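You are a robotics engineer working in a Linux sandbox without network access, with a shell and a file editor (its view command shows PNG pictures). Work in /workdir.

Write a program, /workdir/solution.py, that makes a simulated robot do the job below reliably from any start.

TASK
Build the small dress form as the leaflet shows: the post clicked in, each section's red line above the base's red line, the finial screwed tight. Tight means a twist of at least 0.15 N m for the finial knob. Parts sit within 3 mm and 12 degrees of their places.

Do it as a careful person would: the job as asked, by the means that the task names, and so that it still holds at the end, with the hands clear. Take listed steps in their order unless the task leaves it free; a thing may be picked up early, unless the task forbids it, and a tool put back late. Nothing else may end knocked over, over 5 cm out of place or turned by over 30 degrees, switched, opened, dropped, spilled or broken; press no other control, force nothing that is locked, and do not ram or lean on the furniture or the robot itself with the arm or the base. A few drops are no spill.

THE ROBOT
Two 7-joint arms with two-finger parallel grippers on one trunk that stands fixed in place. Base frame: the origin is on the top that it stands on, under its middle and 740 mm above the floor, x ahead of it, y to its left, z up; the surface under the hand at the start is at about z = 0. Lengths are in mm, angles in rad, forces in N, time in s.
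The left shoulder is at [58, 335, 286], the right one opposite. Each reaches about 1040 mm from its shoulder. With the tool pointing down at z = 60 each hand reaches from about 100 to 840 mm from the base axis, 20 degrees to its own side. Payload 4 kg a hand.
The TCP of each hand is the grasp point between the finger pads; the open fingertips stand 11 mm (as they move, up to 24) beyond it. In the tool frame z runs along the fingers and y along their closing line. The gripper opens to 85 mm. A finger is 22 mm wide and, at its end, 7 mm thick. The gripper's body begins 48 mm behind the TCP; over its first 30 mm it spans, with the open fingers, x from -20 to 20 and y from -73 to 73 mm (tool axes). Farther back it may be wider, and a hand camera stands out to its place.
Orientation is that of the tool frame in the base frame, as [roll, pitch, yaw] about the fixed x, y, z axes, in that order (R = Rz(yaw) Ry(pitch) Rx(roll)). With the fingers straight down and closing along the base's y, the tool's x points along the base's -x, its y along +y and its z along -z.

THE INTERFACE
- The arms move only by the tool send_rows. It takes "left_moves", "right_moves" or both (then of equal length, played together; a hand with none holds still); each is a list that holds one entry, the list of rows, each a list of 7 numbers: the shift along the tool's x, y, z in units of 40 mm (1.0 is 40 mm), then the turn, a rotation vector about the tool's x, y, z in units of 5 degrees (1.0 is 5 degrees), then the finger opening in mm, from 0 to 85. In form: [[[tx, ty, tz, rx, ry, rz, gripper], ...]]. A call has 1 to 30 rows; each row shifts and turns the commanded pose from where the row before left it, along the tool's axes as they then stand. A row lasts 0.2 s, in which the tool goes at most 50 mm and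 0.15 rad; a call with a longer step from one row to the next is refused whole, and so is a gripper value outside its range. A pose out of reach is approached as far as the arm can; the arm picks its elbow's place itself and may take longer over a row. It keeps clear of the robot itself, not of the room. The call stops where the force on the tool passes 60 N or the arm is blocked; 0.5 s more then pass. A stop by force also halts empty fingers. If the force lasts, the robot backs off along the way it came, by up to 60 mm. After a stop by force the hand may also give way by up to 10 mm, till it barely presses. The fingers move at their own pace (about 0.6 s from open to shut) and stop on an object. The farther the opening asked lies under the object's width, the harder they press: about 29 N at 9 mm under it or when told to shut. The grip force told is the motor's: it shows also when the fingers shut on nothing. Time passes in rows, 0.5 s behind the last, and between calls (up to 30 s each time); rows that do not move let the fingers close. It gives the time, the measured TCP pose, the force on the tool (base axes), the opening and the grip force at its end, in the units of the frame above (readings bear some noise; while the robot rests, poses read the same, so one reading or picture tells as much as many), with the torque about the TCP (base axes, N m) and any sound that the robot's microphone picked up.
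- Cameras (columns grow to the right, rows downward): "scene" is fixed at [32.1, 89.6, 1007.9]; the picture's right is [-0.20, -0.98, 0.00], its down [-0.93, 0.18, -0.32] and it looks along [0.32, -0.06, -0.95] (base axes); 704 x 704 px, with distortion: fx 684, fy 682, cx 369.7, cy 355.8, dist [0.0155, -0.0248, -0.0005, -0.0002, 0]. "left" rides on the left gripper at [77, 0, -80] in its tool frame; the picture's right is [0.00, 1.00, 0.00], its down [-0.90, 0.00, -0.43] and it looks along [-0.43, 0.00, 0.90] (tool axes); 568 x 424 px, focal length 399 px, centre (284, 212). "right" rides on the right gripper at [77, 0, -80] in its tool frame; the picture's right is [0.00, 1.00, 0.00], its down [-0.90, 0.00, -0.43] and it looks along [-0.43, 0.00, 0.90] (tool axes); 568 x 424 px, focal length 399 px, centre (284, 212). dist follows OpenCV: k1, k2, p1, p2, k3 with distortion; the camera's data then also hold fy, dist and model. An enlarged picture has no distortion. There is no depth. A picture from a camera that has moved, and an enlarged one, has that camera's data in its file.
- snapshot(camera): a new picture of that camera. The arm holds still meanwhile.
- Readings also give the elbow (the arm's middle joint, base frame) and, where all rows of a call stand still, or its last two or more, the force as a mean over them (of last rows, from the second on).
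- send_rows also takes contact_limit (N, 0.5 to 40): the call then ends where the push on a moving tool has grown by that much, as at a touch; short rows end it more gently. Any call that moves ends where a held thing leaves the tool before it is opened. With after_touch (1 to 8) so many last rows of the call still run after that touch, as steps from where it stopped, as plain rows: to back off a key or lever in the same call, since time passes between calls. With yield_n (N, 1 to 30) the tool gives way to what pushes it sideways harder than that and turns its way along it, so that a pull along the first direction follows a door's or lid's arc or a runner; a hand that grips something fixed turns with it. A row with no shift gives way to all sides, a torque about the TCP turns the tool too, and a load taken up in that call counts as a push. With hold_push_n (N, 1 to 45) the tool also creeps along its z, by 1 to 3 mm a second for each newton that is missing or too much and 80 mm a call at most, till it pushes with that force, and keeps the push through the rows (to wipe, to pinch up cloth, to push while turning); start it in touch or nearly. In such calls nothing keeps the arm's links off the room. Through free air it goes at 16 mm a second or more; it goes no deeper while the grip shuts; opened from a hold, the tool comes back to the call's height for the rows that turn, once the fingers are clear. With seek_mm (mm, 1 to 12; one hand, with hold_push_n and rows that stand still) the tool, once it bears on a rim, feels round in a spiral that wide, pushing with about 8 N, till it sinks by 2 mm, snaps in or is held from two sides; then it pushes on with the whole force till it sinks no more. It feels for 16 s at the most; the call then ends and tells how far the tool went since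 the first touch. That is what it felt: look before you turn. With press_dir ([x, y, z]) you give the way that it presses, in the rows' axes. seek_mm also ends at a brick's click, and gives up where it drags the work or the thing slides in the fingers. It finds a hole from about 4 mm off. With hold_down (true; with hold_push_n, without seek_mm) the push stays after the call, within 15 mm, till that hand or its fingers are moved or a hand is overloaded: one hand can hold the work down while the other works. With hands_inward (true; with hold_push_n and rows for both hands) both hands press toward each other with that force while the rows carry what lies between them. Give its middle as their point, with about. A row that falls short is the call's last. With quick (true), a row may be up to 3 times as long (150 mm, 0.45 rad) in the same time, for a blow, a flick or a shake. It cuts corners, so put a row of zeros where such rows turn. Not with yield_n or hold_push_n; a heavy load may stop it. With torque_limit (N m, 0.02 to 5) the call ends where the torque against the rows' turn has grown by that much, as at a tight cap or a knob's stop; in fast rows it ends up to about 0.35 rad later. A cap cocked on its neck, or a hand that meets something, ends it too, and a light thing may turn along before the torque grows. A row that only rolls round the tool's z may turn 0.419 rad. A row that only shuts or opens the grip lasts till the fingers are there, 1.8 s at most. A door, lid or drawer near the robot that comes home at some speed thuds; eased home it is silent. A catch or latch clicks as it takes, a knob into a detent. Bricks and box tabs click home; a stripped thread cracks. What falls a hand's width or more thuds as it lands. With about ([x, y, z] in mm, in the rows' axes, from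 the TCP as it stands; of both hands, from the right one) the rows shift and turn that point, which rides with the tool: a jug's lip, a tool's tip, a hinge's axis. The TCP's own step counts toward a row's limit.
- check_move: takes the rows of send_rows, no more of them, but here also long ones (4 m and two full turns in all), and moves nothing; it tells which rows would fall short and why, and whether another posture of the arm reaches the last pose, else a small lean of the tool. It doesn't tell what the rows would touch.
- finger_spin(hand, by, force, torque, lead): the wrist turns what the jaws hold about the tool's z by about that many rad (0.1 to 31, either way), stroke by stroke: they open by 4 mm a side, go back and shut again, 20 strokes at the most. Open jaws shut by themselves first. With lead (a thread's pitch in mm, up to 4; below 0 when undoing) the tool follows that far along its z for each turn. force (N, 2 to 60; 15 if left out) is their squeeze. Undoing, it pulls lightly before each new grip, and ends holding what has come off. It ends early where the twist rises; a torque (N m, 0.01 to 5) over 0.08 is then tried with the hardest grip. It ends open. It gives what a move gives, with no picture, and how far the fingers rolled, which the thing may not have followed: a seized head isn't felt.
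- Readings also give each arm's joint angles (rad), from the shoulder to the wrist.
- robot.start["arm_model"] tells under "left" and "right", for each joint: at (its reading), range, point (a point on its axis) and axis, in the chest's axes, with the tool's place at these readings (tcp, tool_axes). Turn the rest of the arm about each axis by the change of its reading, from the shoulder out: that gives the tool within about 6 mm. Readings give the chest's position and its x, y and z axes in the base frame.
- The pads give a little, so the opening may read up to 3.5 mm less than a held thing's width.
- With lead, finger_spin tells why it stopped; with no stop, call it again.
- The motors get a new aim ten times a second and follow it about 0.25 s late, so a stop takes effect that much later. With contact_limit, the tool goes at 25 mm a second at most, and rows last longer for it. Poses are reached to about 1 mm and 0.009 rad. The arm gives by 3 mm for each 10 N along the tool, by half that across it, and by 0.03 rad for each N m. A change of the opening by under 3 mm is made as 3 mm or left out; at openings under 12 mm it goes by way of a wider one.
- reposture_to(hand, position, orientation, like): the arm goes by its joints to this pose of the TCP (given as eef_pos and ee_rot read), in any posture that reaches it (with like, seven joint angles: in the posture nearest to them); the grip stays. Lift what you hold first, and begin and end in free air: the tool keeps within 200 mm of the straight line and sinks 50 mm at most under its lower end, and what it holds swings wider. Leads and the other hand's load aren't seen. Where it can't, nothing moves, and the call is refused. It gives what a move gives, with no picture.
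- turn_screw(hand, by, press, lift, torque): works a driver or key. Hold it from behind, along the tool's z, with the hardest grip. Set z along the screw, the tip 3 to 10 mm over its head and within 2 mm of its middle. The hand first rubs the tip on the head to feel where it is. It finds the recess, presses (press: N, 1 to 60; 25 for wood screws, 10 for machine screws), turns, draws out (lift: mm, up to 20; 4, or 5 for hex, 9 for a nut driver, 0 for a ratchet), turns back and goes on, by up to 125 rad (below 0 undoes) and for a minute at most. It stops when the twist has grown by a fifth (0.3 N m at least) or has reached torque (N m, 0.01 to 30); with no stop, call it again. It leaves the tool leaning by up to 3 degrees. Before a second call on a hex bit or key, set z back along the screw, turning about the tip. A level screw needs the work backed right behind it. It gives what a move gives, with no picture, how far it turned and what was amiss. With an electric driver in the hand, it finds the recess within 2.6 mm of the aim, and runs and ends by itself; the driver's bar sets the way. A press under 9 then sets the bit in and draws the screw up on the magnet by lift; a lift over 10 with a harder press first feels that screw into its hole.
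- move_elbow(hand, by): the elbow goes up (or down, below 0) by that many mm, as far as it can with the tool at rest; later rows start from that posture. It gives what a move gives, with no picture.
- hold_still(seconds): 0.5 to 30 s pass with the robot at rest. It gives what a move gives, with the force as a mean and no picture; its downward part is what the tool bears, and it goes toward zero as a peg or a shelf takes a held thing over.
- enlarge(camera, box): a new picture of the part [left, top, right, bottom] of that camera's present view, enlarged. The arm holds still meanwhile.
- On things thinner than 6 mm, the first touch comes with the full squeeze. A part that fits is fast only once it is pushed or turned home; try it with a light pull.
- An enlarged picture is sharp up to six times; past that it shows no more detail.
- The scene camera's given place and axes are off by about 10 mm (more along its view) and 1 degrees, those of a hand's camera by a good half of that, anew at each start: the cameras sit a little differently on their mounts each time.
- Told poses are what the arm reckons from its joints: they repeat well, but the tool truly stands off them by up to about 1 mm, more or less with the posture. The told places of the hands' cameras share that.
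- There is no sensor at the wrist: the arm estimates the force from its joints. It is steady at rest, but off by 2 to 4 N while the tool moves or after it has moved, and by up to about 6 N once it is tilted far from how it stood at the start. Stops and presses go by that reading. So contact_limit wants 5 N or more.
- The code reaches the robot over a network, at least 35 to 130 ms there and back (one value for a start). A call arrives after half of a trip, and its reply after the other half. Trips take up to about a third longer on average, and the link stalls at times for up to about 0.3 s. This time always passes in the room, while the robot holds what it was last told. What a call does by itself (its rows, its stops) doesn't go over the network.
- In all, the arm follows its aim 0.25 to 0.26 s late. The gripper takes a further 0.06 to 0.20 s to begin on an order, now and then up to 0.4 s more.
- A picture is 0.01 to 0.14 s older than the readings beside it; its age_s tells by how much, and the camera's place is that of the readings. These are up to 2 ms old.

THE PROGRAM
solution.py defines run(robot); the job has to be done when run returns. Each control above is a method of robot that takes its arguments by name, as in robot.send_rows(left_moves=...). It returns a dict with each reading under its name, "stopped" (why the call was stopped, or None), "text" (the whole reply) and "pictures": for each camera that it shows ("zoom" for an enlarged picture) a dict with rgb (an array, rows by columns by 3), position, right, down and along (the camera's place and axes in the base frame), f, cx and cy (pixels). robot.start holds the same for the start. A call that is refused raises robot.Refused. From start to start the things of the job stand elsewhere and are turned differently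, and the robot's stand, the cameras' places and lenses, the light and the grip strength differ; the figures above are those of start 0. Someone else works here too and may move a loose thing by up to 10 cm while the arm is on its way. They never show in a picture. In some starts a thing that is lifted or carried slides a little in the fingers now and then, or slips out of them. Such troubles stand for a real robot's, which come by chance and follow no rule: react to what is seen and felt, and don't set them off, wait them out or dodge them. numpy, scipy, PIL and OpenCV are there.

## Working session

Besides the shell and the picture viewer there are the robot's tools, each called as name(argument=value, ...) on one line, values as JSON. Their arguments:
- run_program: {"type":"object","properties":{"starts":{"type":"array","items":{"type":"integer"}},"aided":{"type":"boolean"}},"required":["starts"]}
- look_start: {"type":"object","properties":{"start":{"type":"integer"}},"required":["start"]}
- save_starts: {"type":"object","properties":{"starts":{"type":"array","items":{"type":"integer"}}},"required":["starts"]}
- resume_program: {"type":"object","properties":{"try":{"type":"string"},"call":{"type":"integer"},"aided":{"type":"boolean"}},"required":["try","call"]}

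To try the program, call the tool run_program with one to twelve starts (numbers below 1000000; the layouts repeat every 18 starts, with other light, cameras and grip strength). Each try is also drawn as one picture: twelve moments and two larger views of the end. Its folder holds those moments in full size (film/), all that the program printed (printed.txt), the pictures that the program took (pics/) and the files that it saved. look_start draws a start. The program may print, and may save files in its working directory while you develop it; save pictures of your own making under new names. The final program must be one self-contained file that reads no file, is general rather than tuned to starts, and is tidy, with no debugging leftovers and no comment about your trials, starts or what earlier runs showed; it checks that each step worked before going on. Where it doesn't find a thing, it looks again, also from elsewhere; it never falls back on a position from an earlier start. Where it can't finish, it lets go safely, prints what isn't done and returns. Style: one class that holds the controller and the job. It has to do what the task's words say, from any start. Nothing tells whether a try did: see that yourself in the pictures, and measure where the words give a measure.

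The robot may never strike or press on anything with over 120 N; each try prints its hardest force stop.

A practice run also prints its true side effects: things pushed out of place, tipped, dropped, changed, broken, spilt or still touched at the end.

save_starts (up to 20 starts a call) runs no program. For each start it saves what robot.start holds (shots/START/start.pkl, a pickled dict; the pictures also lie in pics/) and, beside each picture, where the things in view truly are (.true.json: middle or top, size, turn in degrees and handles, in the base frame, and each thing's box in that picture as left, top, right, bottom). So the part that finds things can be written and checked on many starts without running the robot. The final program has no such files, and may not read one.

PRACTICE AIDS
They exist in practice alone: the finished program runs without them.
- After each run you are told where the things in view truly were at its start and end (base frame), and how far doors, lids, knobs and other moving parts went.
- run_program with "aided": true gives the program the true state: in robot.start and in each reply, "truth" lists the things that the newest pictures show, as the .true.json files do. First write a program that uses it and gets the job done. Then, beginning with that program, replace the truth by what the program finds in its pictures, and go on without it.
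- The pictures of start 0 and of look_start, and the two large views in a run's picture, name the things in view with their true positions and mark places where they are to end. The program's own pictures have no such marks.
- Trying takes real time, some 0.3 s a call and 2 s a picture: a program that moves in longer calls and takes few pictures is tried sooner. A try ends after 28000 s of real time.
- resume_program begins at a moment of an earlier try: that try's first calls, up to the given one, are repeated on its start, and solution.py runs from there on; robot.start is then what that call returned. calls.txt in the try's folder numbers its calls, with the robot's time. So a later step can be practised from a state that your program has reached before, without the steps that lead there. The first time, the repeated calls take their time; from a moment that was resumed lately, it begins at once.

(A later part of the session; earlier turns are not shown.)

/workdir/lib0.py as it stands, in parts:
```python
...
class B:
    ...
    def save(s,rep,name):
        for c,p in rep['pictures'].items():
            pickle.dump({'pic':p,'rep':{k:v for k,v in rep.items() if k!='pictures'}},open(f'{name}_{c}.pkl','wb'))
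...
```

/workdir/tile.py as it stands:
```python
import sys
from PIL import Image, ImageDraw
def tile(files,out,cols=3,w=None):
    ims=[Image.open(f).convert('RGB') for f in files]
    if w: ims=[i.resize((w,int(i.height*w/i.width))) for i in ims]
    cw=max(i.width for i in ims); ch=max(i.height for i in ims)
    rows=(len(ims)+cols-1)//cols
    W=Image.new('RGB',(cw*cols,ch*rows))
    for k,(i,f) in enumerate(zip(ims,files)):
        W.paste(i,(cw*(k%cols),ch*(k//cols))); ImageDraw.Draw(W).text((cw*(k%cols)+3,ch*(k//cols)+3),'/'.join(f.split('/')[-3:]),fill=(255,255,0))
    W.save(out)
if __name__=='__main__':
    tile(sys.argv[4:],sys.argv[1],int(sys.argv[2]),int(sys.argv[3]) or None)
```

```bash
cd /workdir; python3 - <<'EOF'
from lib0 import *
P=[];A=[]
for i in range(18):
    d=pickle.load(open(f'shots/{i}/start.pkl','rb'))
    for h in('left','right'):
        m=d['arm_model'][h]; R=np.array(m['tool_axes']).T; t=np.array(m['tcp'])+[0,0,285.8]
        P.append(R.T@(d['pictures'][h]['position']-t)); A.append(R.T@d['pictures'][h]['along'])
print(np.mean(P,0),np.std(P,0),np.mean(A,0),np.std(A,0),np.degrees(np.arctan2(-np.mean(A,0)[0],np.mean(A,0)[2])))
import cv2
for n,h in(('socket','right'),('disc','right'),('waist','left')):
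    z=pickle.load(open(f'runs/004_start0/{n}_zoom.pkl','rb'))['pic']; f=pickle.load(open(f'runs/004_start0/{n}_full_{h}.pkl','rb'))['pic']
    for off in(0,0.5):
        k=z['f']/f['f']; M=np.array([[k,0,z['cx']-off-k*(f['cx']-off)],[0,k,z['cy']-off-k*(f['cy']-off)]])
        w=cv2.warpAffine(f['rgb'].astype(np.float32).mean(2),M,(568,424),flags=cv2.INTER_CUBIC)
        g=cv2.GaussianBlur(z['rgb'].astype(np.float32).mean(2),(0,0),k*.5)
        _,W=cv2.findTransformECC(g,w,np.eye(2,3,dtype=np.float32),cv2.MOTION_TRANSLATION)
        print(n,off,round(k,2),W[:,2],z['position']-f['position'],z['along']-f['along'])
EOF
```

```text
[ 76.91104694   0.12392111 -80.6013675 ] [0.52311528 0.46545738 0.27764824] [-4.30175167e-01  1.44129722e-04  9.02752313e-01] [0.00063992 0.00090463 0.000309  ] 25.478507730017345
socket 0 3.62 [-1.5542078 -0.5256836] [0. 0. 0.] [0. 0. 0.]
socket 0.5 3.62 [-0.2324101  0.7372903] [0. 0. 0.] [0. 0. 0.]
disc 0 3.62 [-0.26457065 -1.0124031 ] [ 0.1 -0.2  0. ] [1.e-04 6.e-04 0.e+00]
disc 0.5 3.62 [0.9268207 0.2722953] [ 0.1 -0.2  0. ] [1.e-04 6.e-04 0.e+00]
waist 0 2.45 [-0.7218932 -0.3914507] [0.  0.1 0. ] [ 0.0004 -0.0002  0.0002]
waist 0.5 2.45 [-0.06345746  0.2628673 ] [0.  0.1 0. ] [ 0.0004 -0.0002  0.0002]
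```

```bash
cd /workdir; cat > core.py <<'EOF'
import cv2
import numpy as np
from scipy import ndimage
from scipy.spatial.transform import Rotation

HANDS = ("left", "right")
UP = np.array([0.0, 0.0, 1.0])
LENS = np.array([[0.0, -0.90275, -0.43018, 76.9],
                 [1.0, 0.0, 0.0, 0.0],
                 [0.0, -0.43018, 0.90275, -80.6],
                 [0.0, 0.0, 0.0, 1.0]])


def turn(vector):
    return Rotation.from_rotvec(vector).as_matrix()


def frame(rotation=None, position=(0, 0, 0)):
    pose = np.eye(4)
    if rotation is not None:
        pose[:3, :3] = rotation
    pose[:3, 3] = position
    return pose


def carry(pose, points):
    return np.asarray(points, float) @ pose[:3, :3].T + pose[:3, 3]


def shifted(pose, by):
    return frame(pose[:3, :3], pose[:3, 3] + by)


def unit(vector):
    return vector / np.maximum(np.linalg.norm(vector, axis=-1, keepdims=True), 1e-9)


def leaning(yaw, lean=0.0):
    """Tool axes with the camera toward `yaw`; a positive lean raises the camera over the fingers."""
    return turn(UP * yaw) @ np.diag([1.0, -1.0, -1.0]) @ turn([0, lean, 0])


inv = np.linalg.inv


class Core:
    def __init__(self, robot):
        self.robot = robot
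        self.state = robot.start
        self.chest = np.array(robot.start["chest position"], float)
        self.links = {h: {k: np.array(v, float) for k, v in robot.start["arm_model"][h].items()} for h in HANDS}
        self.opening = {h: 85.0 for h in HANDS}
        self.aim = {h: self.reading(h) for h in HANDS}
        self.mount = {h: np.eye(4) for h in HANDS}

    def reading(self, hand):
        return frame(Rotation.from_euler("xyz", self.state[hand + "_ee_rot"]).as_matrix(), self.state[hand + "_eef_pos"])

    def joints(self, hand):
        return np.array(self.state[hand + "_joint angles"], float)

    def chain(self, hand, q):
        links = self.links[hand]
        count = len(q)
        rot, pos = np.tile(np.eye(3), (count, 1, 1)), np.tile(self.chest, (count, 1))
        points, axes = np.empty((count, 7, 3)), np.empty((count, 7, 3))
        for i, (point, axis) in enumerate(zip(links["point"], links["axis"])):
            points[:, i], axes[:, i] = rot @ point + pos, rot @ axis
            rot = rot @ turn(np.outer(q[:, i] - links["at"][i], axis))
            pos = points[:, i] - rot @ point
        tools = np.tile(np.eye(4), (count, 1, 1))
        tools[:, :3, :3], tools[:, :3, 3] = rot @ links["tool_axes"].T, rot @ links["tcp"] + pos
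        return tools, points, axes

    def solve(self, hand, q, goal, steps, wrap=False):
        low, high = self.links[hand]["range"].T
        middle, half = (low + high) / 2, (high - low) / 2
        for step in range(steps + 1):
            tools, points, axes = self.chain(hand, q)
            miss = np.hstack([(goal[:3, 3] - tools[:, :3, 3]) / 400,
                              Rotation.from_matrix(goal[:3, :3] @ tools[:, :3, :3].transpose(0, 2, 1)).as_rotvec()])
            if step == steps:
                return q, np.linalg.norm(miss, axis=1) < 0.01
            jac = np.concatenate([np.cross(axes, tools[:, None, :3, 3] - points) / 400, axes], 2)
            back = jac @ inv(jac.transpose(0, 2, 1) @ jac + 1e-3 * np.eye(6))
            ease = -0.8 * np.clip((q - middle) / half, -1, 1) ** 7
            ease[:, :3] += np.cross(axes[:, :3], points[:, 3:4] - points[:, :3])[..., 2] / 1500
            ease *= step < steps - 2
            move = ease + np.einsum("nij,nj->ni", back, miss - np.einsum("nij,ni->nj", jac, ease))
            q = q + move / np.maximum(1, np.abs(move).max(1, keepdims=True) / 0.6)
            if wrap:
                q[:, ::2] = (q[:, ::2] + np.pi) % (2 * np.pi) - np.pi
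                q[:, 1::2] = np.clip(q[:, 1::2], low[1::2], high[1::2])

    def strain(self, hand, q):
        low, high = self.links[hand]["range"].T
        margin = np.minimum(q - low, high - q)
        elbow = self.chain(hand, q)[1][:, 3]
        cost = (np.maximum(0.45 - margin, 0) ** 2).sum(1) * 20
        cost += np.maximum(0.4 - np.abs(q[:, 5]), 0) * 4 + np.maximum(600 - elbow[:, 2], 0) / 150
        return np.where(margin.min(1) < 0.04, np.inf, cost)

    def postures(self, hand, route):
        rng = np.random.default_rng(0)
        seeds = rng.uniform([-1.5, 0, -1.5, 1, -3, -1.8, -3], [1.5, 1.2, 1.5, 2.3, 3, 1.8, 3], (24, 7))
        q, fits = self.solve(hand, np.vstack([self.joints(hand), seeds]), route[0], 25, wrap=True)
        first = q = q[fits]
        if not len(q):
            return []
        cost = self.strain(hand, q)
        for pose in route[1:]:
            q, fits = self.solve(hand, q, pose, 6)
            cost = np.maximum(cost, np.where(fits, self.strain(hand, q), np.inf))
        cost += 0.15 * np.abs(first - self.joints(hand)).sum(1)
        return [(cost[i], first[i]) for i in np.argsort(cost) if np.isfinite(cost[i])]

    def note(self, reply):
        self.state = reply
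        for hand in HANDS:
            gap = inv(self.aim[hand]) @ self.reading(hand)
            if np.linalg.norm(gap[:3, 3]) > 2.5 or Rotation.from_matrix(gap[:3, :3]).magnitude() > 0.025:
                self.aim[hand] = self.reading(hand)
        return reply

    def rows(self, hand, start, goal, stride=40.0, swing=0.12):
        spin = Rotation.from_matrix(start[:3, :3].T @ goal[:3, :3]).as_rotvec()
        way = goal[:3, 3] - start[:3, 3]
        count = int(max(1, np.ceil(np.linalg.norm(way) / stride), np.ceil(np.linalg.norm(spin) / swing)))
        return [[*((start[:3, :3] @ turn(spin * i / count)).T @ way / count / 40).tolist(),
                 *(np.degrees(spin) / count / 5).tolist(), self.opening[hand]] for i in range(count)]

    def send(self, hand, rows, **options):
        return self.note(self.robot.send_rows(**{hand + "_moves": [rows]}, **options))

    def move(self, hand, goal, stride=40.0, **options):
        rows = self.rows(hand, self.aim[hand], goal, stride)
        self.aim[hand] = goal
        for i in range(0, len(rows), 30):
            if self.send(hand, rows[i:i + 30], **options)["stopped"]:
                self.aim[hand] = self.reading(hand)
                return False
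        return True

    def rest(self, hand, rows=1, **options):
        return self.send(hand, [[0, 0, 0, 0, 0, 0, self.opening[hand]]] * rows, **options)

    def jaws(self, hand, opening):
        self.opening[hand] = float(opening)
        return self.rest(hand)[hand + "_width"]

    def swing(self, hand, goal, q):
        self.aim[hand] = goal
        return self.note(self.robot.reposture_to(hand=hand, position=goal[:3, 3].tolist(), like=q.tolist(),
                                                 orientation=Rotation.from_matrix(goal[:3, :3]).as_euler("xyz").tolist()))

    def picture(self, hand, point=None, radius=None):
        if point is None:
            shot = self.robot.snapshot(camera=hand)["pictures"][hand]
        else:
            x, y, z = carry(inv(self.aim[hand] @ LENS @ self.mount[hand]), point)
            half = np.clip(399 * radius / z, 36, 212) * np.array([284 / 212, 1])
            middle = np.clip([284 + 399 * x / z, 212 + 399 * y / z], half, [568, 424] - half)
            box = np.round([*(middle - half), *(middle + half)]).astype(int).tolist()
            shot = self.robot.enlarge(camera=hand, box=box)["pictures"]["zoom"]
        axes = Rotation.from_matrix(np.column_stack([shot["right"], shot["down"], shot["along"]])).as_matrix()
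        return {"hand": hand, "rgb": shot["rgb"], "told": frame(axes, shot["position"]), "f": shot["f"],
                "centre": np.array([shot["cx"], shot["cy"]]) - 0.5, "width": self.state[hand + "_width"]}
EOF
cat > dbg.py <<'EOF'

import pickle, time
np.set_printoptions(precision=2,suppress=True,linewidth=200)
def brief(r,h):
    t=[l for l in r['text'].split('\n') if not any(l.startswith(k) for k in('chest','left_','right_','time_s','left joints','right joints'))]
    print('  t',r['time_s'],h,r[h+'_eef_pos'],r[h+'_ee_rot'],'F',r[h+'_force'],'M',r[h+'_moment'],'w',r[h+'_width'],r[h+'_finger_force'],'q',r[h+'_joint angles'],'|',r['stopped'],'|',t)
def truth(r): return {t['name']:t for t in r['truth']}
rad=np.radians
class X(Core):
    def go(s,h,pose,route=()):
        o=s.postures(h,[pose,*route])
        if not o: print('no posture',pose[:3,3]); return False
        print('cost',round(o[0][0],2),o[0][1])
        try: brief(s.swing(h,pose,o[0][1]),h)
        except s.robot.Refused as e: print('refused',e); return False
        return True
    def view(s,X,yaw,lean,dist):
        R=leaning(rad(yaw),rad(lean)); C=frame(R)@LENS
        return frame(R,np.array(X,float)-C[:3,2]*dist-C[:3,3])
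    def mv(s,h,goal,*a,**k):
        r=s.move(h,goal,*a,**k); print('goal',goal[:3,3]); brief(s.state,h); return r
EOF
cat > e1.py <<'EOF'
def run(robot):
    b=X(robot); T=truth(robot.start); D={}
    b.go('right',frame(leaning(rad(120)),[250,-480,420])); b.go('left',frame(leaning(rad(-120)),[250,480,420]))
    c=np.array(T['dress form base']['centre'])+[0,0,14]
    def shots(h,key,X,r,views):
        for yaw,lean,dist in views:
            t=time.time()
            if b.go(h,b.view(X,yaw,lean,dist)):
                b.rest(h); D.setdefault(key,[]).append(b.picture(h,X,r))
    V=[(0,0,270),(60,0,270),(120,0,270),(180,0,270),(240,0,270),(240,0,400),(180,25,300),(180,-25,330),(90,-25,330),(270,25,300)]
    shots('right','base_right',c,85,V)
    shots('right','disc',T['neck disc']['centre'],30,[(0,0,240),(120,0,240),(180,-30,280),(90,-30,280)])
    shots('right','finial',T['finial knob']['centre'],30,[(0,0,240),(120,0,240),(180,-30,280),(90,-30,280),(T['finial knob']['yaw']%180,25,240)])
    p=np.array(T['form post']['centre'])
    shots('right','foot',p+[0,95,0],35,[(180,25,240),(90,0,240),(180,-30,280)])
    shots('right','tip',p-[0,105,0],30,[(180,25,240),(270,0,240),(180,-30,280)])
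    b.go('right',frame(leaning(rad(120)),[250,-480,420]))
    shots('left','base_left',c,85,[(-y,l,d) for y,l,d in V])
    for n in('hip','waist','bust','shoulder'):
        shots('left',n,T[n+' section']['centre'],55,[(180,25,260),(0,0,260),(90,-30,330),(180,-30,330),(270,-30,330),(225,-35,330),(135,-35,330)])
    pickle.dump((D,T),open('data.pkl','wb'))
EOF
cat core.py dbg.py e1.py > solution.py
```

```text
(no output)
```

run_program(starts=[2], aided=true)

```text
start 2: the program ran to its end; ended at 319 s after 151 calls; force stops 0; side effects: none; picture: runs/007_start2/film.png
truly, at the start (base frame, mm): dress form base middle [392.0, -39.0, 14.0], turned 100.0 degrees; hip section middle [232.0, 346.0, 32.0], turned 146.0 degrees; waist section middle [444.0, 200.0, 32.0], turned 62.0 degrees; bust section middle [242.0, 214.0, 30.0], turned -137.0 degrees; shoulder section middle [417.0, 325.0, 33.0], turned -112.0 degrees; neck disc middle [309.0, -418.0, 14.0], turned 29.0 degrees; form post middle [403.0, -295.0, 27.0], turned 6.0 degrees; finial knob middle [272.0, -297.0, 22.0], turned -18.0 degrees; dress form leaflet middle [618.0, -54.0, 133.0], turned -89.0 degrees; post parts board middle [358.0, -300.0, 14.0], turned -84.0 degrees; torso parts board middle [344.0, 221.0, 5.0], turned -86.0 degrees; blue sample shorts middle [349.0, 493.0, 31.0], its own corners (two of the hem, then the upper outer ends) [[308.0, 453.0, 1.0], [435.0, 481.0, 2.0], [399.0, 530.0, 2.0], [264.0, 540.0, 1.0]], the middle of its top edge [353.0, 601.0, 4.0], 23% lying open
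truly, at the end (base frame, mm): dress form base middle [392.0, -39.0, 14.0], turned 100.0 degrees; hip section middle [232.0, 346.0, 32.0], turned 146.0 degrees; waist section middle [444.0, 200.0, 32.0], turned 62.0 degrees; bust section middle [242.0, 214.0, 30.0], turned -137.0 degrees; shoulder section middle [417.0, 325.0, 33.0], turned -112.0 degrees; neck disc middle [309.0, -418.0, 14.0], turned 29.0 degrees; form post middle [403.0, -295.0, 27.0], turned 6.0 degrees; finial knob middle [272.0, -297.0, 22.0], turned -18.0 degrees; blue sample shorts middle [349.0, 493.0, 31.0], its own corners (two of the hem, then the upper outer ends) [[308.0, 453.0, 1.0], [435.0, 481.0, 2.0], [399.0, 530.0, 2.0], [264.0, 540.0, 1.0]], the middle of its top edge [353.0, 601.0, 4.0], 23% lying open; torso parts board middle [344.0, 221.0, 5.0], turned -86.0 degrees
] w 85.2 0.0 q [-0.421, 0.578, -1.065, 1.976, 0.246, 1.248, 2.353] | None | []
cost 1.28 [-0.58  0.14 -1.16  2.25  0.18  0.84 -0.69]
  t 265.0 left [277.1, 214.1, 184.3] [-3.141, 0.002, 0.0] F [-0.8, -1.0, -0.8] M [0.15, -0.22, 0.23] w 85.2 0.1 q [-0.513, 0.119, -1.065, 2.255, 0.14, 0.836, -0.644] | None | []
cost 1.02 [-1.81  0.49 -1.28  2.26  0.02  1.   -1.08]
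  t 269.8 left [242.3, 378.5, 185.9] [3.138, 0.522, 1.571] F [-2.1, 0.2, -1.2] M [0.12, -0.33, 0.2] w 85.2 0.1 q [-1.787, 0.449, -1.222, 2.262, -0.03, 1.0, -1.012] | None | []
no posture [ 77.   214.   185.66]
cost 0.85 [-1.45 -0.72 -2.21  1.64 -0.2   1.43  0.85]
  t 276.9 left [242.0, 49.3, 185.6] [3.14, 0.524, -1.569] F [-0.9, -0.3, 1.5] M [0.1, 0.06, 0.08] w 85.2 0.0 q [-1.442, -0.735, -2.183, 1.642, -0.215, 1.433, 0.876] | None | []
cost 0.26 [-0.77 -0.61 -2.17  2.01 -0.    1.14  0.96]
  t 280.2 left [115.5, 88.2, 170.8] [3.141, 0.609, -2.36] F [-0.3, -1.8, 0.0] M [0.28, -0.16, 0.23] w 85.2 0.0 q [-0.784, -0.592, -2.203, 2.009, 0.016, 1.141, 0.935] | None | []
no posture [116.18 339.82 170.69]
cost 1.18 [-0.51  0.86 -1.01  1.44  0.51  1.62  2.6 ]
  t 286.6 left [450.7, 325.1, 187.0] [3.14, -0.438, 3.14] F [-0.4, -1.2, 0.7] M [0.38, -0.09, -0.08] w 85.2 0.1 q [-0.504, 0.864, -1.0, 1.435, 0.511, 1.621, 2.604] | None | []
cost 0.7 [-0.69  0.55 -1.02  1.85  0.53  1.06 -0.55]
  t 297.4 left [451.6, 324.8, 187.3] [3.142, 0.0, 0.002] F [-1.9, -1.2, 1.5] M [0.28, -0.16, -0.11] w 85.2 0.0 q [-0.703, 0.557, -1.049, 1.847, 0.552, 1.065, -0.564] | None | []
cost 0.35 [-1.22  0.71 -0.81  1.63  0.03  1.24 -1.11]
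  t 300.6 left [416.7, 490.7, 188.4] [3.14, 0.527, 1.571] F [-1.8, -0.6, -1.2] M [0.17, -0.44, 0.17] w 85.2 0.1 q [-1.185, 0.688, -0.747, 1.628, -0.012, 1.239, -1.063] | None | []
no posture [252.   325.   188.66]
cost 0.68 [ 0.52  0.6  -0.34  1.61  0.54  1.41  0.52]
  t 306.9 left [417.2, 160.0, 188.6] [3.142, 0.522, -1.569] F [0.1, -0.6, 1.6] M [-0.03, 0.08, 0.12] w 85.2 0.1 q [0.518, 0.6, -0.337, 1.613, 0.534, 1.408, 0.52] | None | []
cost 1.22 [ 0.54  0.37 -0.8   2.29  0.86  1.16  0.41]
  t 310.2 left [291.2, 199.5, 173.9] [-3.141, 0.609, -2.358] F [-1.1, -0.3, 1.0] M [0.11, -0.08, 0.24] w 85.2 0.0 q [0.545, 0.367, -0.784, 2.295, 0.857, 1.154, 0.426] | None | []
cost 2.07 [-2.07  0.56 -1.22  2.31 -0.14  0.69 -1.36]
  t 318.4 left [291.7, 451.0, 173.5] [-3.141, 0.608, 2.356] F [-1.2, -0.5, -1.5] M [-0.11, -0.38, -0.05] w 85.2 0.1 q [-2.047, 0.527, -1.183, 2.314, -0.187, 0.695, -1.309] | None | []
```

```bash
cd /workdir; grep -E "refused|no post|cost" runs/007_start2/printed.txt | cut -c1-200 | head -60; cut -c1-200 runs/007_start2/printed.txt | head -12; python3 tile.py v/a.png 8 284 runs/007_start2/pics/*zoom.png
```

```text
cost 0.63 [-0.02 -0.21  0.49  1.66  0.1   1.67  2.6 ]
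cost 0.56 [ 0.27 -0.26  0.67  1.67  0.16  1.68  2.49]
cost 0.87 [ 0.95  0.51  0.44  1.61 -0.24  1.07 -0.45]
cost 0.16 [ 1.02  0.52  0.43  1.58 -0.24  1.08  0.51]
cost 0.19 [ 1.05  0.46  0.35  1.68 -0.18  1.03  1.46]
cost 0.29 [ 0.76  0.37 -0.02  1.8   0.01  0.97  2.35]
cost 0.91 [-0.13  0.86 -1.46  1.8   0.88  1.34  2.64]
cost 0.4 [-0.33  0.76 -1.79  1.7   0.74  1.63  2.7 ]
cost 0.6 [ 0.28  0.78 -0.52  1.16  0.07  1.61  2.4 ]
cost 0.87 [ 0.63  0.3  -0.93  2.16  0.85  0.98  1.05]
cost 2.32 [1.11 0.98 0.2  0.72 0.08 1.81 0.61]
cost 0.63 [ 1.11  0.7   0.33  1.24  0.08  1.56 -2.41]
cost 1.49 [-0.21  0.2   0.12  2.23 -0.04  0.71  0.36]
cost 1.81 [-0.72  0.14 -0.49  2.34  0.11  0.68  2.25]
no posture [ 185.2  -418.    141.33]
cost 1.02 [ 0.33  0.41 -0.41  2.22  0.64  1.03  0.37]
cost 1.68 [-0.15  0.1  -0.31  2.34  0.04  0.71 -0.19]
cost 2.62 [-0.32  0.03 -0.59  2.41  0.02  0.71  1.81]
no posture [ 148.2  -297.    149.33]
cost 0.65 [ 0.7   0.48 -0.36  2.02  0.44  1.19  0.23]
cost 0.68 [-0.76  0.64 -1.03  2.01  0.32  1.19  2.36]
cost 0.49 [-0.21  0.85 -0.86  1.46  0.38  1.47  2.46]
cost 0.5 [-0.15  0.47 -0.8   1.93  0.42  0.91  0.72]
no posture [ 279.2  -200.    154.33]
cost 1.15 [-0.7   0.93 -1.09  1.51  0.64  1.62  2.66]
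cost 1.0 [-0.98  0.48 -0.96  1.99  0.5   0.92 -1.82]
no posture [ 279.2  -400.    154.33]
cost 1.53 [ 0.27 -0.26  0.67  1.67  0.16  1.68  2.49]
cost 0.92 [ 1.18  0.67  0.71  1.42 -0.45  1.21 -0.42]
cost 0.17 [ 1.2   0.68  0.62  1.37 -0.4   1.22  0.5 ]
cost 0.2 [ 1.25  0.61  0.57  1.47 -0.35  1.16  1.47]
cost 0.31 [ 0.96  0.49  0.09  1.6  -0.05  1.05  2.29]
cost 0.87 [ 0.12  0.86 -1.32  1.62  0.85  1.35  2.63]
cost 0.24 [-0.06  0.73 -1.6   1.55  0.73  1.6   2.67]
cost 0.99 [ 0.49  0.86 -0.38  0.94 -0.02  1.69  2.36]
cost 0.72 [ 1.01  0.39 -0.55  1.94  0.78  1.01  1.13]
no posture [ 392.   -189.8   197.45]
cost 1.89 [ 1.    0.86 -0.03  0.89  0.25  1.76 -2.59]
cost 0.64 [ 0.9   0.59  1.39  2.11 -0.36  1.34 -2.42]
cost 2.62 [-0.21 -0.06 -0.12  2.36 -0.01  0.84  0.1 ]
cost 0.44 [-1.    0.37  0.13  1.98 -0.27  1.28 -0.29]
no posture [ 67.   346.   187.66]
cost 0.53 [ 0.7   0.37 -0.45  2.05  0.37  1.28  0.2 ]
cost 1.99 [ 1.    0.46 -1.15  2.37  0.5   1.29 -0.21]
cost 1.51 [ 1.97 -0.4  -2.17  2.29 -0.43  1.29  0.12]
cost 1.68 [-0.17  0.88 -0.84  1.27  0.38  1.61  2.51]
refused it found no way there; nothing moved
cost 0.84 [-2.22 -0.64 -2.07  1.7  -0.61  1.18  0.31]
refused it found no way there; nothing moved
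cost 1.07 [-0.48  0.47 -0.03  1.81 -0.5   1.16 -0.84]
refused it found no way there; nothing moved
no posture [279.   200.   187.66]
cost 1.22 [0.87 0.8  0.01 1.17 0.33 1.58 0.65]
refused it found no way there; nothing moved
cost 0.86 [ 0.79  0.57 -0.63  1.91  0.84  1.32  0.49]
no posture [318.18 325.82 172.69]
cost 0.64 [-0.42  0.57 -1.06  1.98  0.24  1.24  2.37]
cost 1.28 [-0.58  0.14 -1.16  2.25  0.18  0.84 -0.69]
cost 1.02 [-1.81  0.49 -1.28  2.26  0.02  1.   -1.08]
no posture [ 77.   214.   185.66]
cost 0.63 [-0.02 -0.21  0.49  1.66  0.1   1.67  2.6 ]
  t 4.3 right [249.5, -480.1, 420.1] [3.142, -0.002, 2.091] F [1.7, -0.9, -0.1] M [0.21, 0.29, -0.02] w 85.2 0.0 q [-0.009, -0.216, 0.494, 1.66, 0.101, 1.672, 2.595] | None | []
cost 0.56 [ 0.27 -0.26  0.67  1.67  0.16  1.68  2.49]
  t 8.1 left [249.2, 480.5, 420.3] [-3.14, -0.002, -2.094] F [-1.0, -1.2, -0.5] M [0.36, -0.24, 0.14] w 85.2 0.0 q [0.276, -0.267, 0.674, 1.665, 0.164, 1.686, 2.492] | None | []
cost 0.87 [ 0.95  0.51  0.44  1.61 -0.24  1.07 -0.45]
  t 17.6 right [430.9, -38.6, 191.3] [3.138, 0.0, 0.002] F [1.0, -0.6, 0.7] M [0.11, 0.23, 0.13] w 85.2 0.0 q [0.962, 0.513, 0.452, 1.609, -0.241, 1.077, -0.445] | None | []
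cost 0.16 [ 1.02  0.52  0.43  1.58 -0.24  1.08  0.51]
  t 22.0 right [411.3, -4.4, 190.9] [3.14, 0.0, 1.049] F [-0.3, -0.2, 1.0] M [0.13, 0.07, 0.1] w 85.2 0.0 q [0.995, 0.52, 0.382, 1.583, -0.209, 1.08, 0.49] | None | []
cost 0.19 [ 1.05  0.46  0.35  1.68 -0.18  1.03  1.46]
  t 26.3 right [372.6, -4.6, 191.0] [-3.138, 0.002, 2.095] F [1.2, -1.2, -0.9] M [0.24, 0.35, -0.05] w 85.2 0.2 q [1.004, 0.457, 0.291, 1.674, -0.147, 1.035, 1.428] | None | []
cost 0.29 [ 0.76  0.37 -0.02  1.8   0.01  0.97  2.35]
  t 30.6 right [353.0, -38.9, 191.4] [3.14, 0.0, -3.142] F [1.0, 0.6, 1.0] M [-0.01, 0.23, -0.01] w 85.2 0.2 q [0.782, 0.372, 0.005, 1.798, -0.005, 0.972, 2.368] | None | []
```

View /workdir/v/a.png

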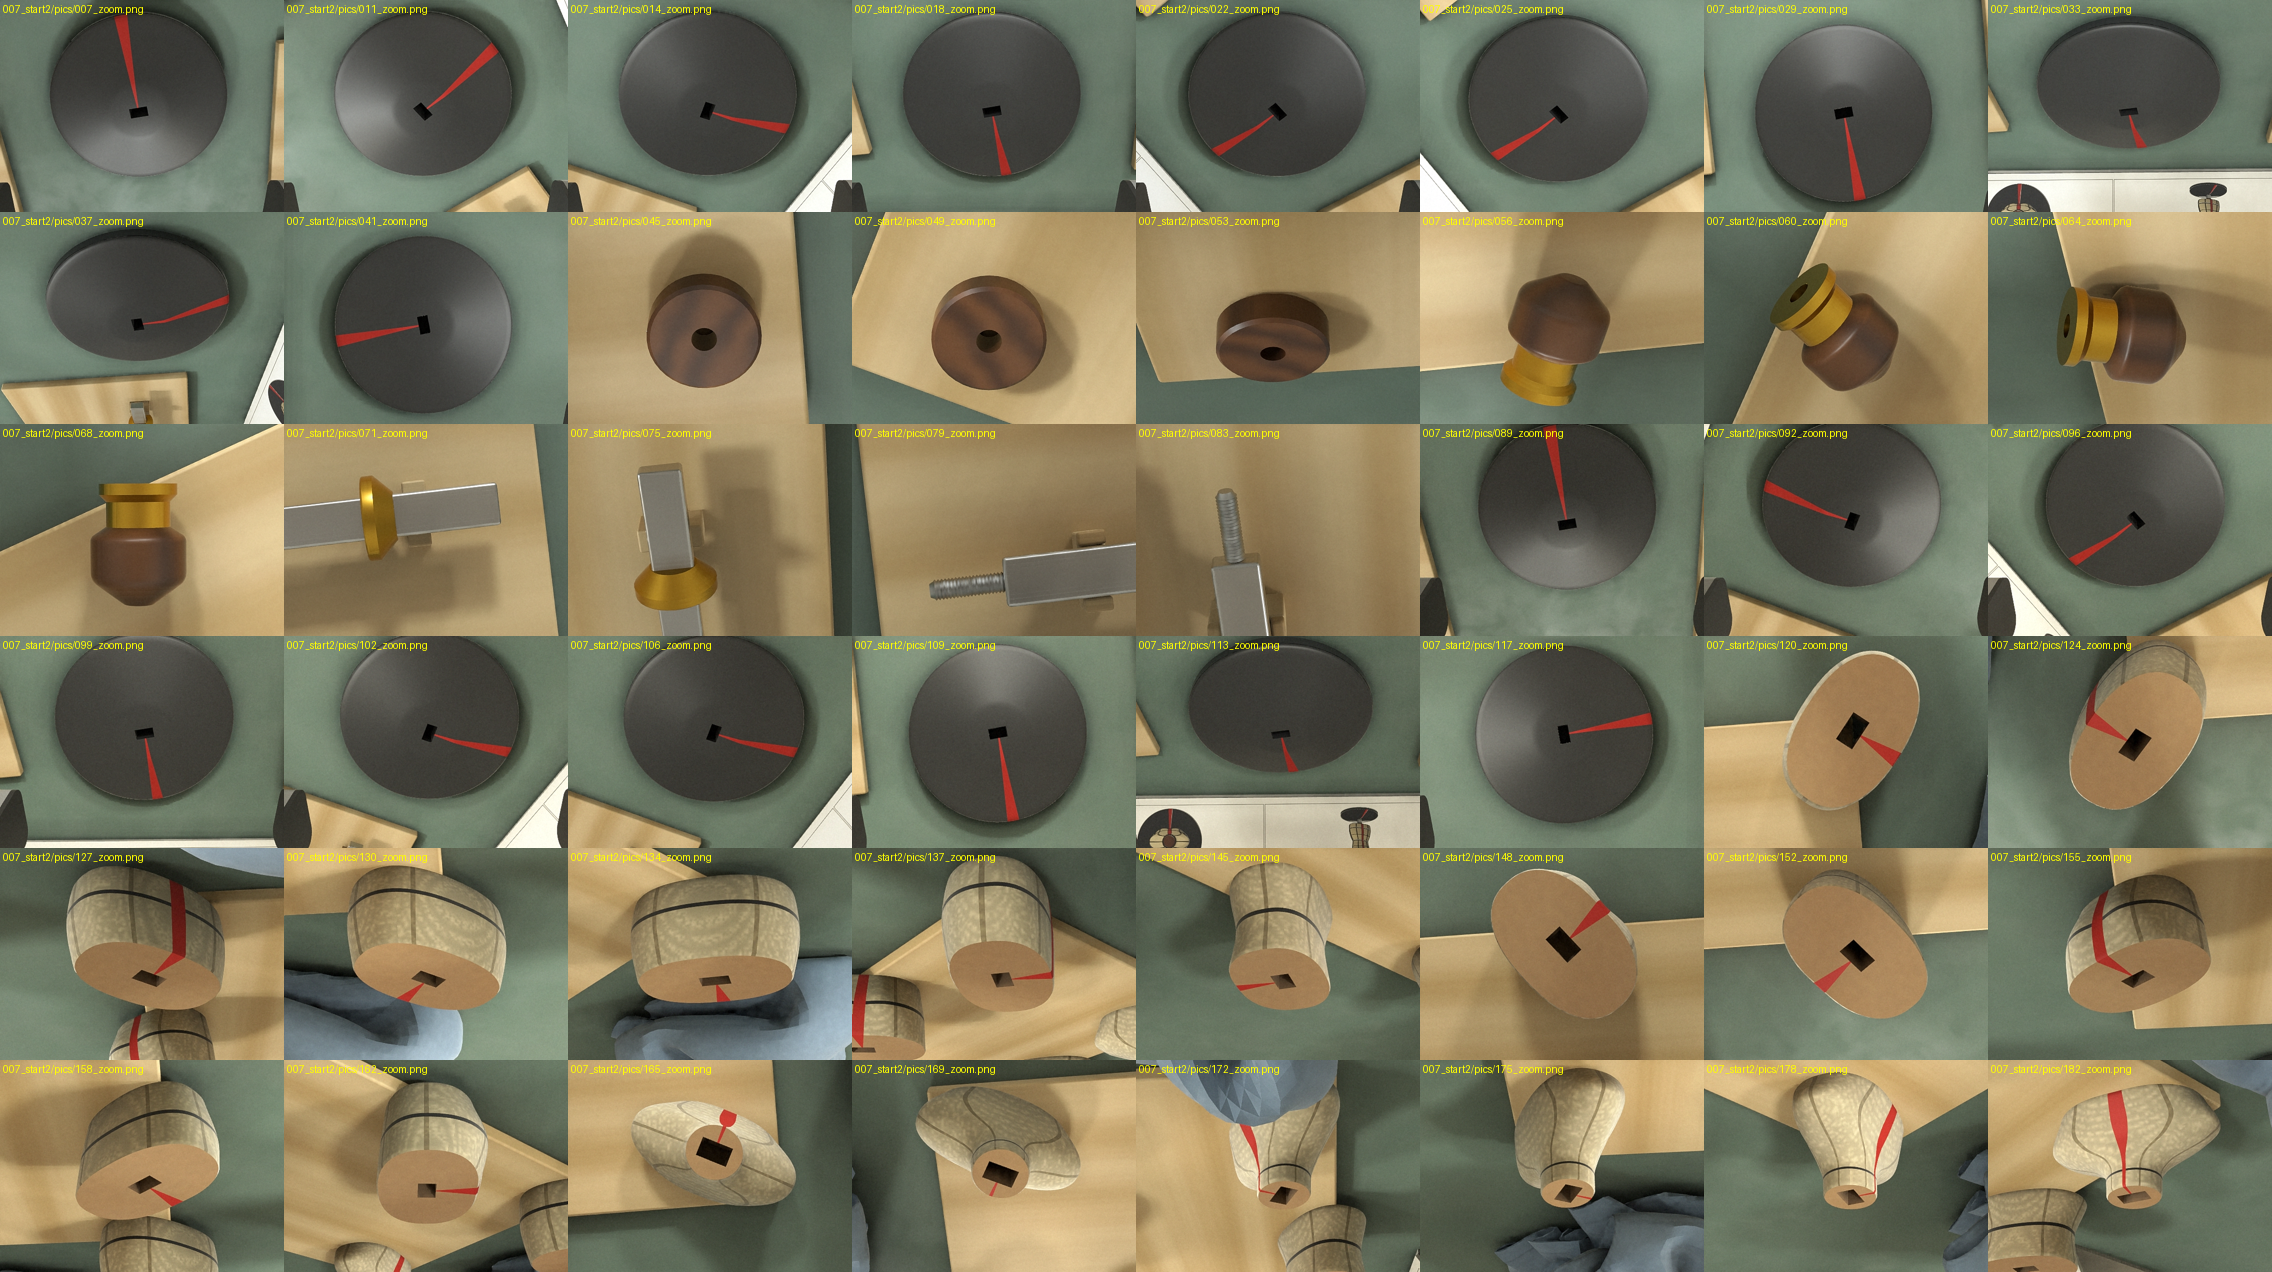

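```bash
cd /workdir; cat > vis.py <<'EOF'
from core import *
ANY, DARK, RED, LINE = range(4)
SPOKES = 72


def rim(a, b, power, angles):
    return ((np.abs(np.cos(angles)) / a) ** power + (np.abs(np.sin(angles)) / b) ** power) ** (-1 / power)


def loft(profile, rings=(), strokes=(), pitch=2.5):
    """profile rows: z, a, b, power.  rings: (z, kind).  strokes: (start, end, kind); the marked side lies left of the stroke seen from outside."""
    profile = np.array(profile, float)
    angles = np.arange(SPOKES + 1) * 2 * np.pi / SPOKES
    spokes = np.column_stack([np.cos(angles), np.sin(angles), 0 * angles])
    radii = np.array([rim(a, b, power, angles) for _, a, b, power in profile])
    loops = radii[..., None] * spokes + profile[:, :1, None] * UP
    hull = [loops[0] * [1e-3, 1e-3, 1], *loops, loops[-1] * [1e-3, 1e-3, 1]]
    around = lambda loop: np.vstack([loop[1:], loop[1:2]]) - np.vstack([loop[-2:-1], loop[:-1]])
    points, normals = [], []
    for low, high in zip(hull, hull[1:]):
        for share in np.linspace(0, 1, 2 + int(abs(high[0, 2] - low[0, 2]) / pitch)):
            points.append(low + share * (high - low))
            normals.append(unit(np.cross(around(points[-1]), high - low)))
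    marks = []
    for row, kind in rings:
        i = int(row); loop = loops[i] + (row - i) * (loops[min(i + 1, len(loops) - 1)] - loops[i])
        marks.append(np.column_stack([loop, unit(around(loop)), np.full(SPOKES + 1, kind)])[:-1])
    for start, end, kind in strokes:
        way = np.subtract(end, start)
        count = max(8, int(np.linalg.norm(way) / 1.5))
        marks.append(np.column_stack([start + np.outer(np.linspace(0.12, 0.88, count), way),
                                      np.tile([*unit(way), kind], (count, 1))]))
    return {"points": np.array(points), "normals": np.array(normals), "marks": np.vstack(marks),
            "levels": profile[:, 0] + 1e-6 * np.arange(len(profile)), "radii": radii}


def inside(shape, points):
    levels = shape["levels"]
    row = np.interp(points[..., 2], levels, np.arange(len(levels)))
    spoke = np.arctan2(points[..., 1], points[..., 0]) % (2 * np.pi) * SPOKES / (2 * np.pi)
    radius = ndimage.map_coordinates(shape["radii"], [row, spoke], order=1, mode="nearest")
    return (np.hypot(points[..., 0], points[..., 1]) < radius - 0.25) & (points[..., 2] > levels[0] + 0.1) & (points[..., 2] < levels[-1] - 0.1)


def outline(shape, eye):
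    """Visible edges from eye: points, normals across the line of sight, kinds."""
    points, normals = shape["points"], shape["normals"]
    facing = ((eye - points) * normals).sum(-1)
    found = []
    for a, b in ((np.s_[:-1], np.s_[1:]), (np.s_[:, :-1], np.s_[:, 1:])):
        flips = facing[a] * facing[b] < 0
        share = (facing[a][flips] / (facing[a][flips] - facing[b][flips]))[:, None]
        found.append(np.hstack([v[a][flips] * (1 - share) + v[b][flips] * share for v in (points, normals)]))
    found, marks = np.vstack(found), shape["marks"]
    found = found[np.hypot(found[:, 0], found[:, 1]) > 0.5]
    points = np.vstack([marks[:, :3], found[:, :3]])
    sight = unit(eye - points)
    across = unit(np.vstack([np.cross(marks[:, 3:6], sight[:len(marks)]), found[:, 3:]]))
    kinds = np.concatenate([marks[:, 6], np.full(len(found), ANY)]).astype(int)
    seen = ~inside(shape, points[:, None] + sight[:, None] * np.geomspace(0.8, 90, 22)[:, None]).any(1)
    keep = np.unique(np.round(points[seen] / 1.2), axis=0, return_index=True)[1]
    return points[seen][keep], across[seen][keep], kinds[seen][keep]


def tip_reach(width):
    return -28.0 + np.sqrt(57.15 ** 2 - (width / 2 + 0.3) ** 2 * 0.97) - 5.0 + 0 if 0 else np.interp(width, [0, 14, 30, 50, 70, 85], [24, 24, 23.3, 21, 16.5, 11])


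def prepare(shot):
    rgb = shot["rgb"].astype(np.float32)
    rgb *= 110 / np.percentile(rgb.mean(2), 70)
    total = rgb.sum(2) + 30
    shot["tones"] = np.dstack([np.log(total + 30), 3 * (rgb[..., 0] - rgb[..., 1]) / total, 3 * (rgb[..., 1] - rgb[..., 2]) / total])
    shot["blurs"] = {}
    return shot


def pixels(shot, local):
    return shot["centre"] + shot["f"] * local[..., :2] / local[..., 2:]


def unmasked(shot, mount):
    mask = np.ones(shot["rgb"].shape[:2], np.uint8)
    half, tip = shot["width"] / 2, tip_reach(shot["width"])
    for side in (-1, 1):
        for x, y, z in (((-12, 12), (half - 0.5, half + 15), (tip - 45, tip + 1.5)), ((-20, 20), (half - 1, half + 35), (-60, tip - 38))):
            corners = np.array([(a, side * b, c) for a in x for b in y for c in z])
            cv2.fillConvexPoly(mask, cv2.convexHull(pixels(shot, carry(inv(LENS @ mount), corners)).round().astype(np.int32)), 0)
    return mask


def match(shape, pose, shot, mount, reach):
    """For each visible model edge: how far across it (mm) the picture's edge lies, and how clear that is."""
    to_camera = inv(shot["told"] @ mount) @ pose
    points, across, kinds = outline(shape, inv(to_camera)[:3, 3])
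    local = carry(to_camera, points)
    uv = pixels(shot, local)
    free = unmasked(shot, mount)
    ok = (local[:, 2] > 20) & (ndimage.map_coordinates(free, uv.T[::-1], order=0) > 0)
    points, across, kinds, local, uv = points[ok], across[ok], kinds[ok], local[ok], uv[ok]
    if not len(points):
        return None
    normal = across @ to_camera[:3, :3].T
    flat = normal[:, :2] / np.linalg.norm(normal[:, :2], axis=1, keepdims=True)
    scale = shot["f"] / local[:, 2] / np.linalg.norm(normal[:, :2], axis=1)
    step = max(0.5, round(2 * reach * np.median(scale) / 12) / 2)
    if step not in shot["blurs"]:
        shot["blurs"][step] = cv2.GaussianBlur(shot["tones"], (0, 0), max(1.0, 0.8 * step))
    offsets = np.arange(-14, 15) * step
    where = (uv[:, None] + flat[:, None] * offsets[:, None]).astype(np.float32)
    along = (flat[:, None, ::-1] * [1, -1] * 2 * max(step, 1)).astype(np.float32)
    line = sum(cv2.remap(shot["blurs"][step], where + k * along, None, cv2.INTER_LINEAR, borderMode=cv2.BORDER_REPLICATE) for k in (-1, 0, 1)) / 3
    slope = (line[:, 2:] - line[:, :-2]) * max(1, 1 / step)
    bend = (line[:, 2:] + line[:, :-2] - 2 * line[:, 1:-1])[..., 0] * max(1, 1 / step) ** 2
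    answer = np.choose(kinds[:, None], [np.linalg.norm(slope * [0.6, 2, 2], axis=2), slope[..., 0] * 0.6, -slope[..., 1], bend])
    peak = (answer[:, 1:-1] > answer[:, :-2]) & (answer[:, 1:-1] >= answer[:, 2:])
    clear = np.maximum(answer[:, 1:-1], 0) ** 2
    clear = clear / (clear + 0.06 ** 2) * peak
    curve = answer[:, :-2] + answer[:, 2:] - 2 * answer[:, 1:-1]
    fine = np.where(peak, (answer[:, :-2] - answer[:, 2:]) / (2 * np.minimum(curve, -1e-9)), 0)
    gaps = (offsets[2:-2] + fine * step) / scale[:, None]
    return {"points": points, "across": across, "kinds": kinds, "local": local, "normal": normal, "gaps": gaps,
            "clear": clear * np.sqrt(np.maximum(answer[:, 1:-1], 0) / (answer.max(1, keepdims=True).clip(1e-6))), "uv": uv, "flat": flat, "scale": scale}


def twist(vector):
    return frame(turn(vector[3:]), vector[:3])


def untwist(pose):
    return np.concatenate([pose[:3, 3], Rotation.from_matrix(pose[:3, :3]).as_rotvec()])


def fit(shape, pose, shots, mount, slack, reaches=(4, 2.5, 1.5, 1, 0.7), mount_slack=None):
    start, first_mount = pose, mount
    stiff = 1 / np.concatenate([slack, np.full(6, 1e-6) if mount_slack is None else mount_slack]) ** 2
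    for reach in reaches:
        found = [m for m in (match(shape, pose, shot, mount, reach) for shot in shots) if m]
        if not found:
            return pose, mount, 0.0
        m = {k: np.concatenate([f[k] for f in found]) for k in found[0]}
        jac = np.hstack([m["across"], np.cross(m["points"], m["across"]), -m["normal"], -np.cross(m["local"], m["normal"])])
        drift = np.concatenate([untwist(inv(start) @ pose), untwist(inv(first_mount) @ mount)])
        change = np.zeros(12)
        for width in reach * np.array([0.7, 0.5, 0.35, 0.25, 0.2, 0.2]):
            miss = m["gaps"] - (jac @ change)[:, None]
            like = m["clear"] * np.exp(-0.5 * (miss / width) ** 2)
            weight = like.max(1)
            miss = miss[np.arange(len(miss)), like.argmax(1)]
            scaled = jac.T * weight / (3 * width) ** 2
            change += np.linalg.solve(scaled @ jac + np.diag(stiff), scaled @ miss - stiff * (drift + change))
        pose, mount = pose @ twist(change[:6]), mount @ twist(change[6:])
    fit.last = (m, miss, weight)
    return pose, mount, weight.mean()


def slot(a, b, z):
    corners = [(a, b, z), (-a, b, z), (-a, -b, z), (a, -b, z)]
    return [(np.array(corners[i - 1], float), corners[i], DARK) for i in range(4)]


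def wedge(*stations, spread=np.tan(np.radians(4.5))):
    out = []
    for (r0, z0), (r1, z1) in zip(stations, stations[1:]):
        out += [(np.array([-r0 * spread, -r0, z0]), (-r1 * spread, -r1, z1), RED), (np.array([r1 * spread, -r1, z1]), (r0 * spread, -r0, z0), RED)]
    return out


def draw(shape, pose, shot, mount, k=1.5, reach=1):
    im = cv2.resize(np.ascontiguousarray(shot["rgb"]), None, fx=k, fy=k, interpolation=cv2.INTER_CUBIC)
    m = match(shape, pose, shot, mount, reach)
    if m:
        for uv, kind in zip(m["uv"], m["kinds"]):
            cv2.circle(im, tuple(int(round(x * 16)) for x in (uv + .5) * k - .5), 18, [(0, 255, 255), (0, 255, 0), (255, 255, 0), (255, 0, 255)][kind], -1, cv2.LINE_AA, 4)
    return im


def sheet(ims, out, cols=3):
    from PIL import Image
    ims = list(ims); ims += [ims[0] * 0] * (-len(ims) % cols)
    Image.fromarray(np.vstack([np.hstack(ims[i:i + cols]) for i in range(0, len(ims), cols)])).save(out)
EOF
cat > t4.py <<'EOF'
from vis import *
import pickle
np.set_printoptions(precision=3,suppress=True,linewidth=200)
D,T=pickle.load(open('runs/007_start2/data.pkl','rb'))
for v in D.values():
    for s in v: prepare(s)
def base(p): return loft([(0,75,75,2),(p[0],75,75,2),(p[1],p[2],p[2],2),(28,p[3],p[3],2)],strokes=slot(p[4],p[5],28)+wedge((p[5],28),(p[3],28),(p[2],p[1]),spread=p[6]))
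sh=base([7,10,73,21,7.4,4.4,0.07])
t=T['dress form base']; P0=frame(turn(UP*np.radians(t['yaw'])),[*t['centre'][:2],0])
for h in HANDS:
    S=D['base_'+h]
    P,M,sc=fit(sh,P0,S,np.eye(4),[5,5,.01,1e-4,1e-4,.1],(12,8,5,3,2,1.5,1),[6,6,6,.012,.012,.012])
    print(h,P[:3,3],np.degrees(np.arctan2(P[1,0],P[0,0])),untwist(M),sc)
sheet([draw(sh,P,S[i],M) for i in(0,2,6,7,8,9)],'v/a.png',2)
EOF
python3 t4.py
```

```text
left [391.115 -38.745   0.   ] 99.22617598324817 [-3.539  5.464  3.53  -0.005  0.002  0.014] 0.3099586663466867
right [391.512 -37.21    0.   ] 100.57487621182914 [ 0.052  1.51   4.09   0.026  0.007 -0.004] 0.33604146187496764
```

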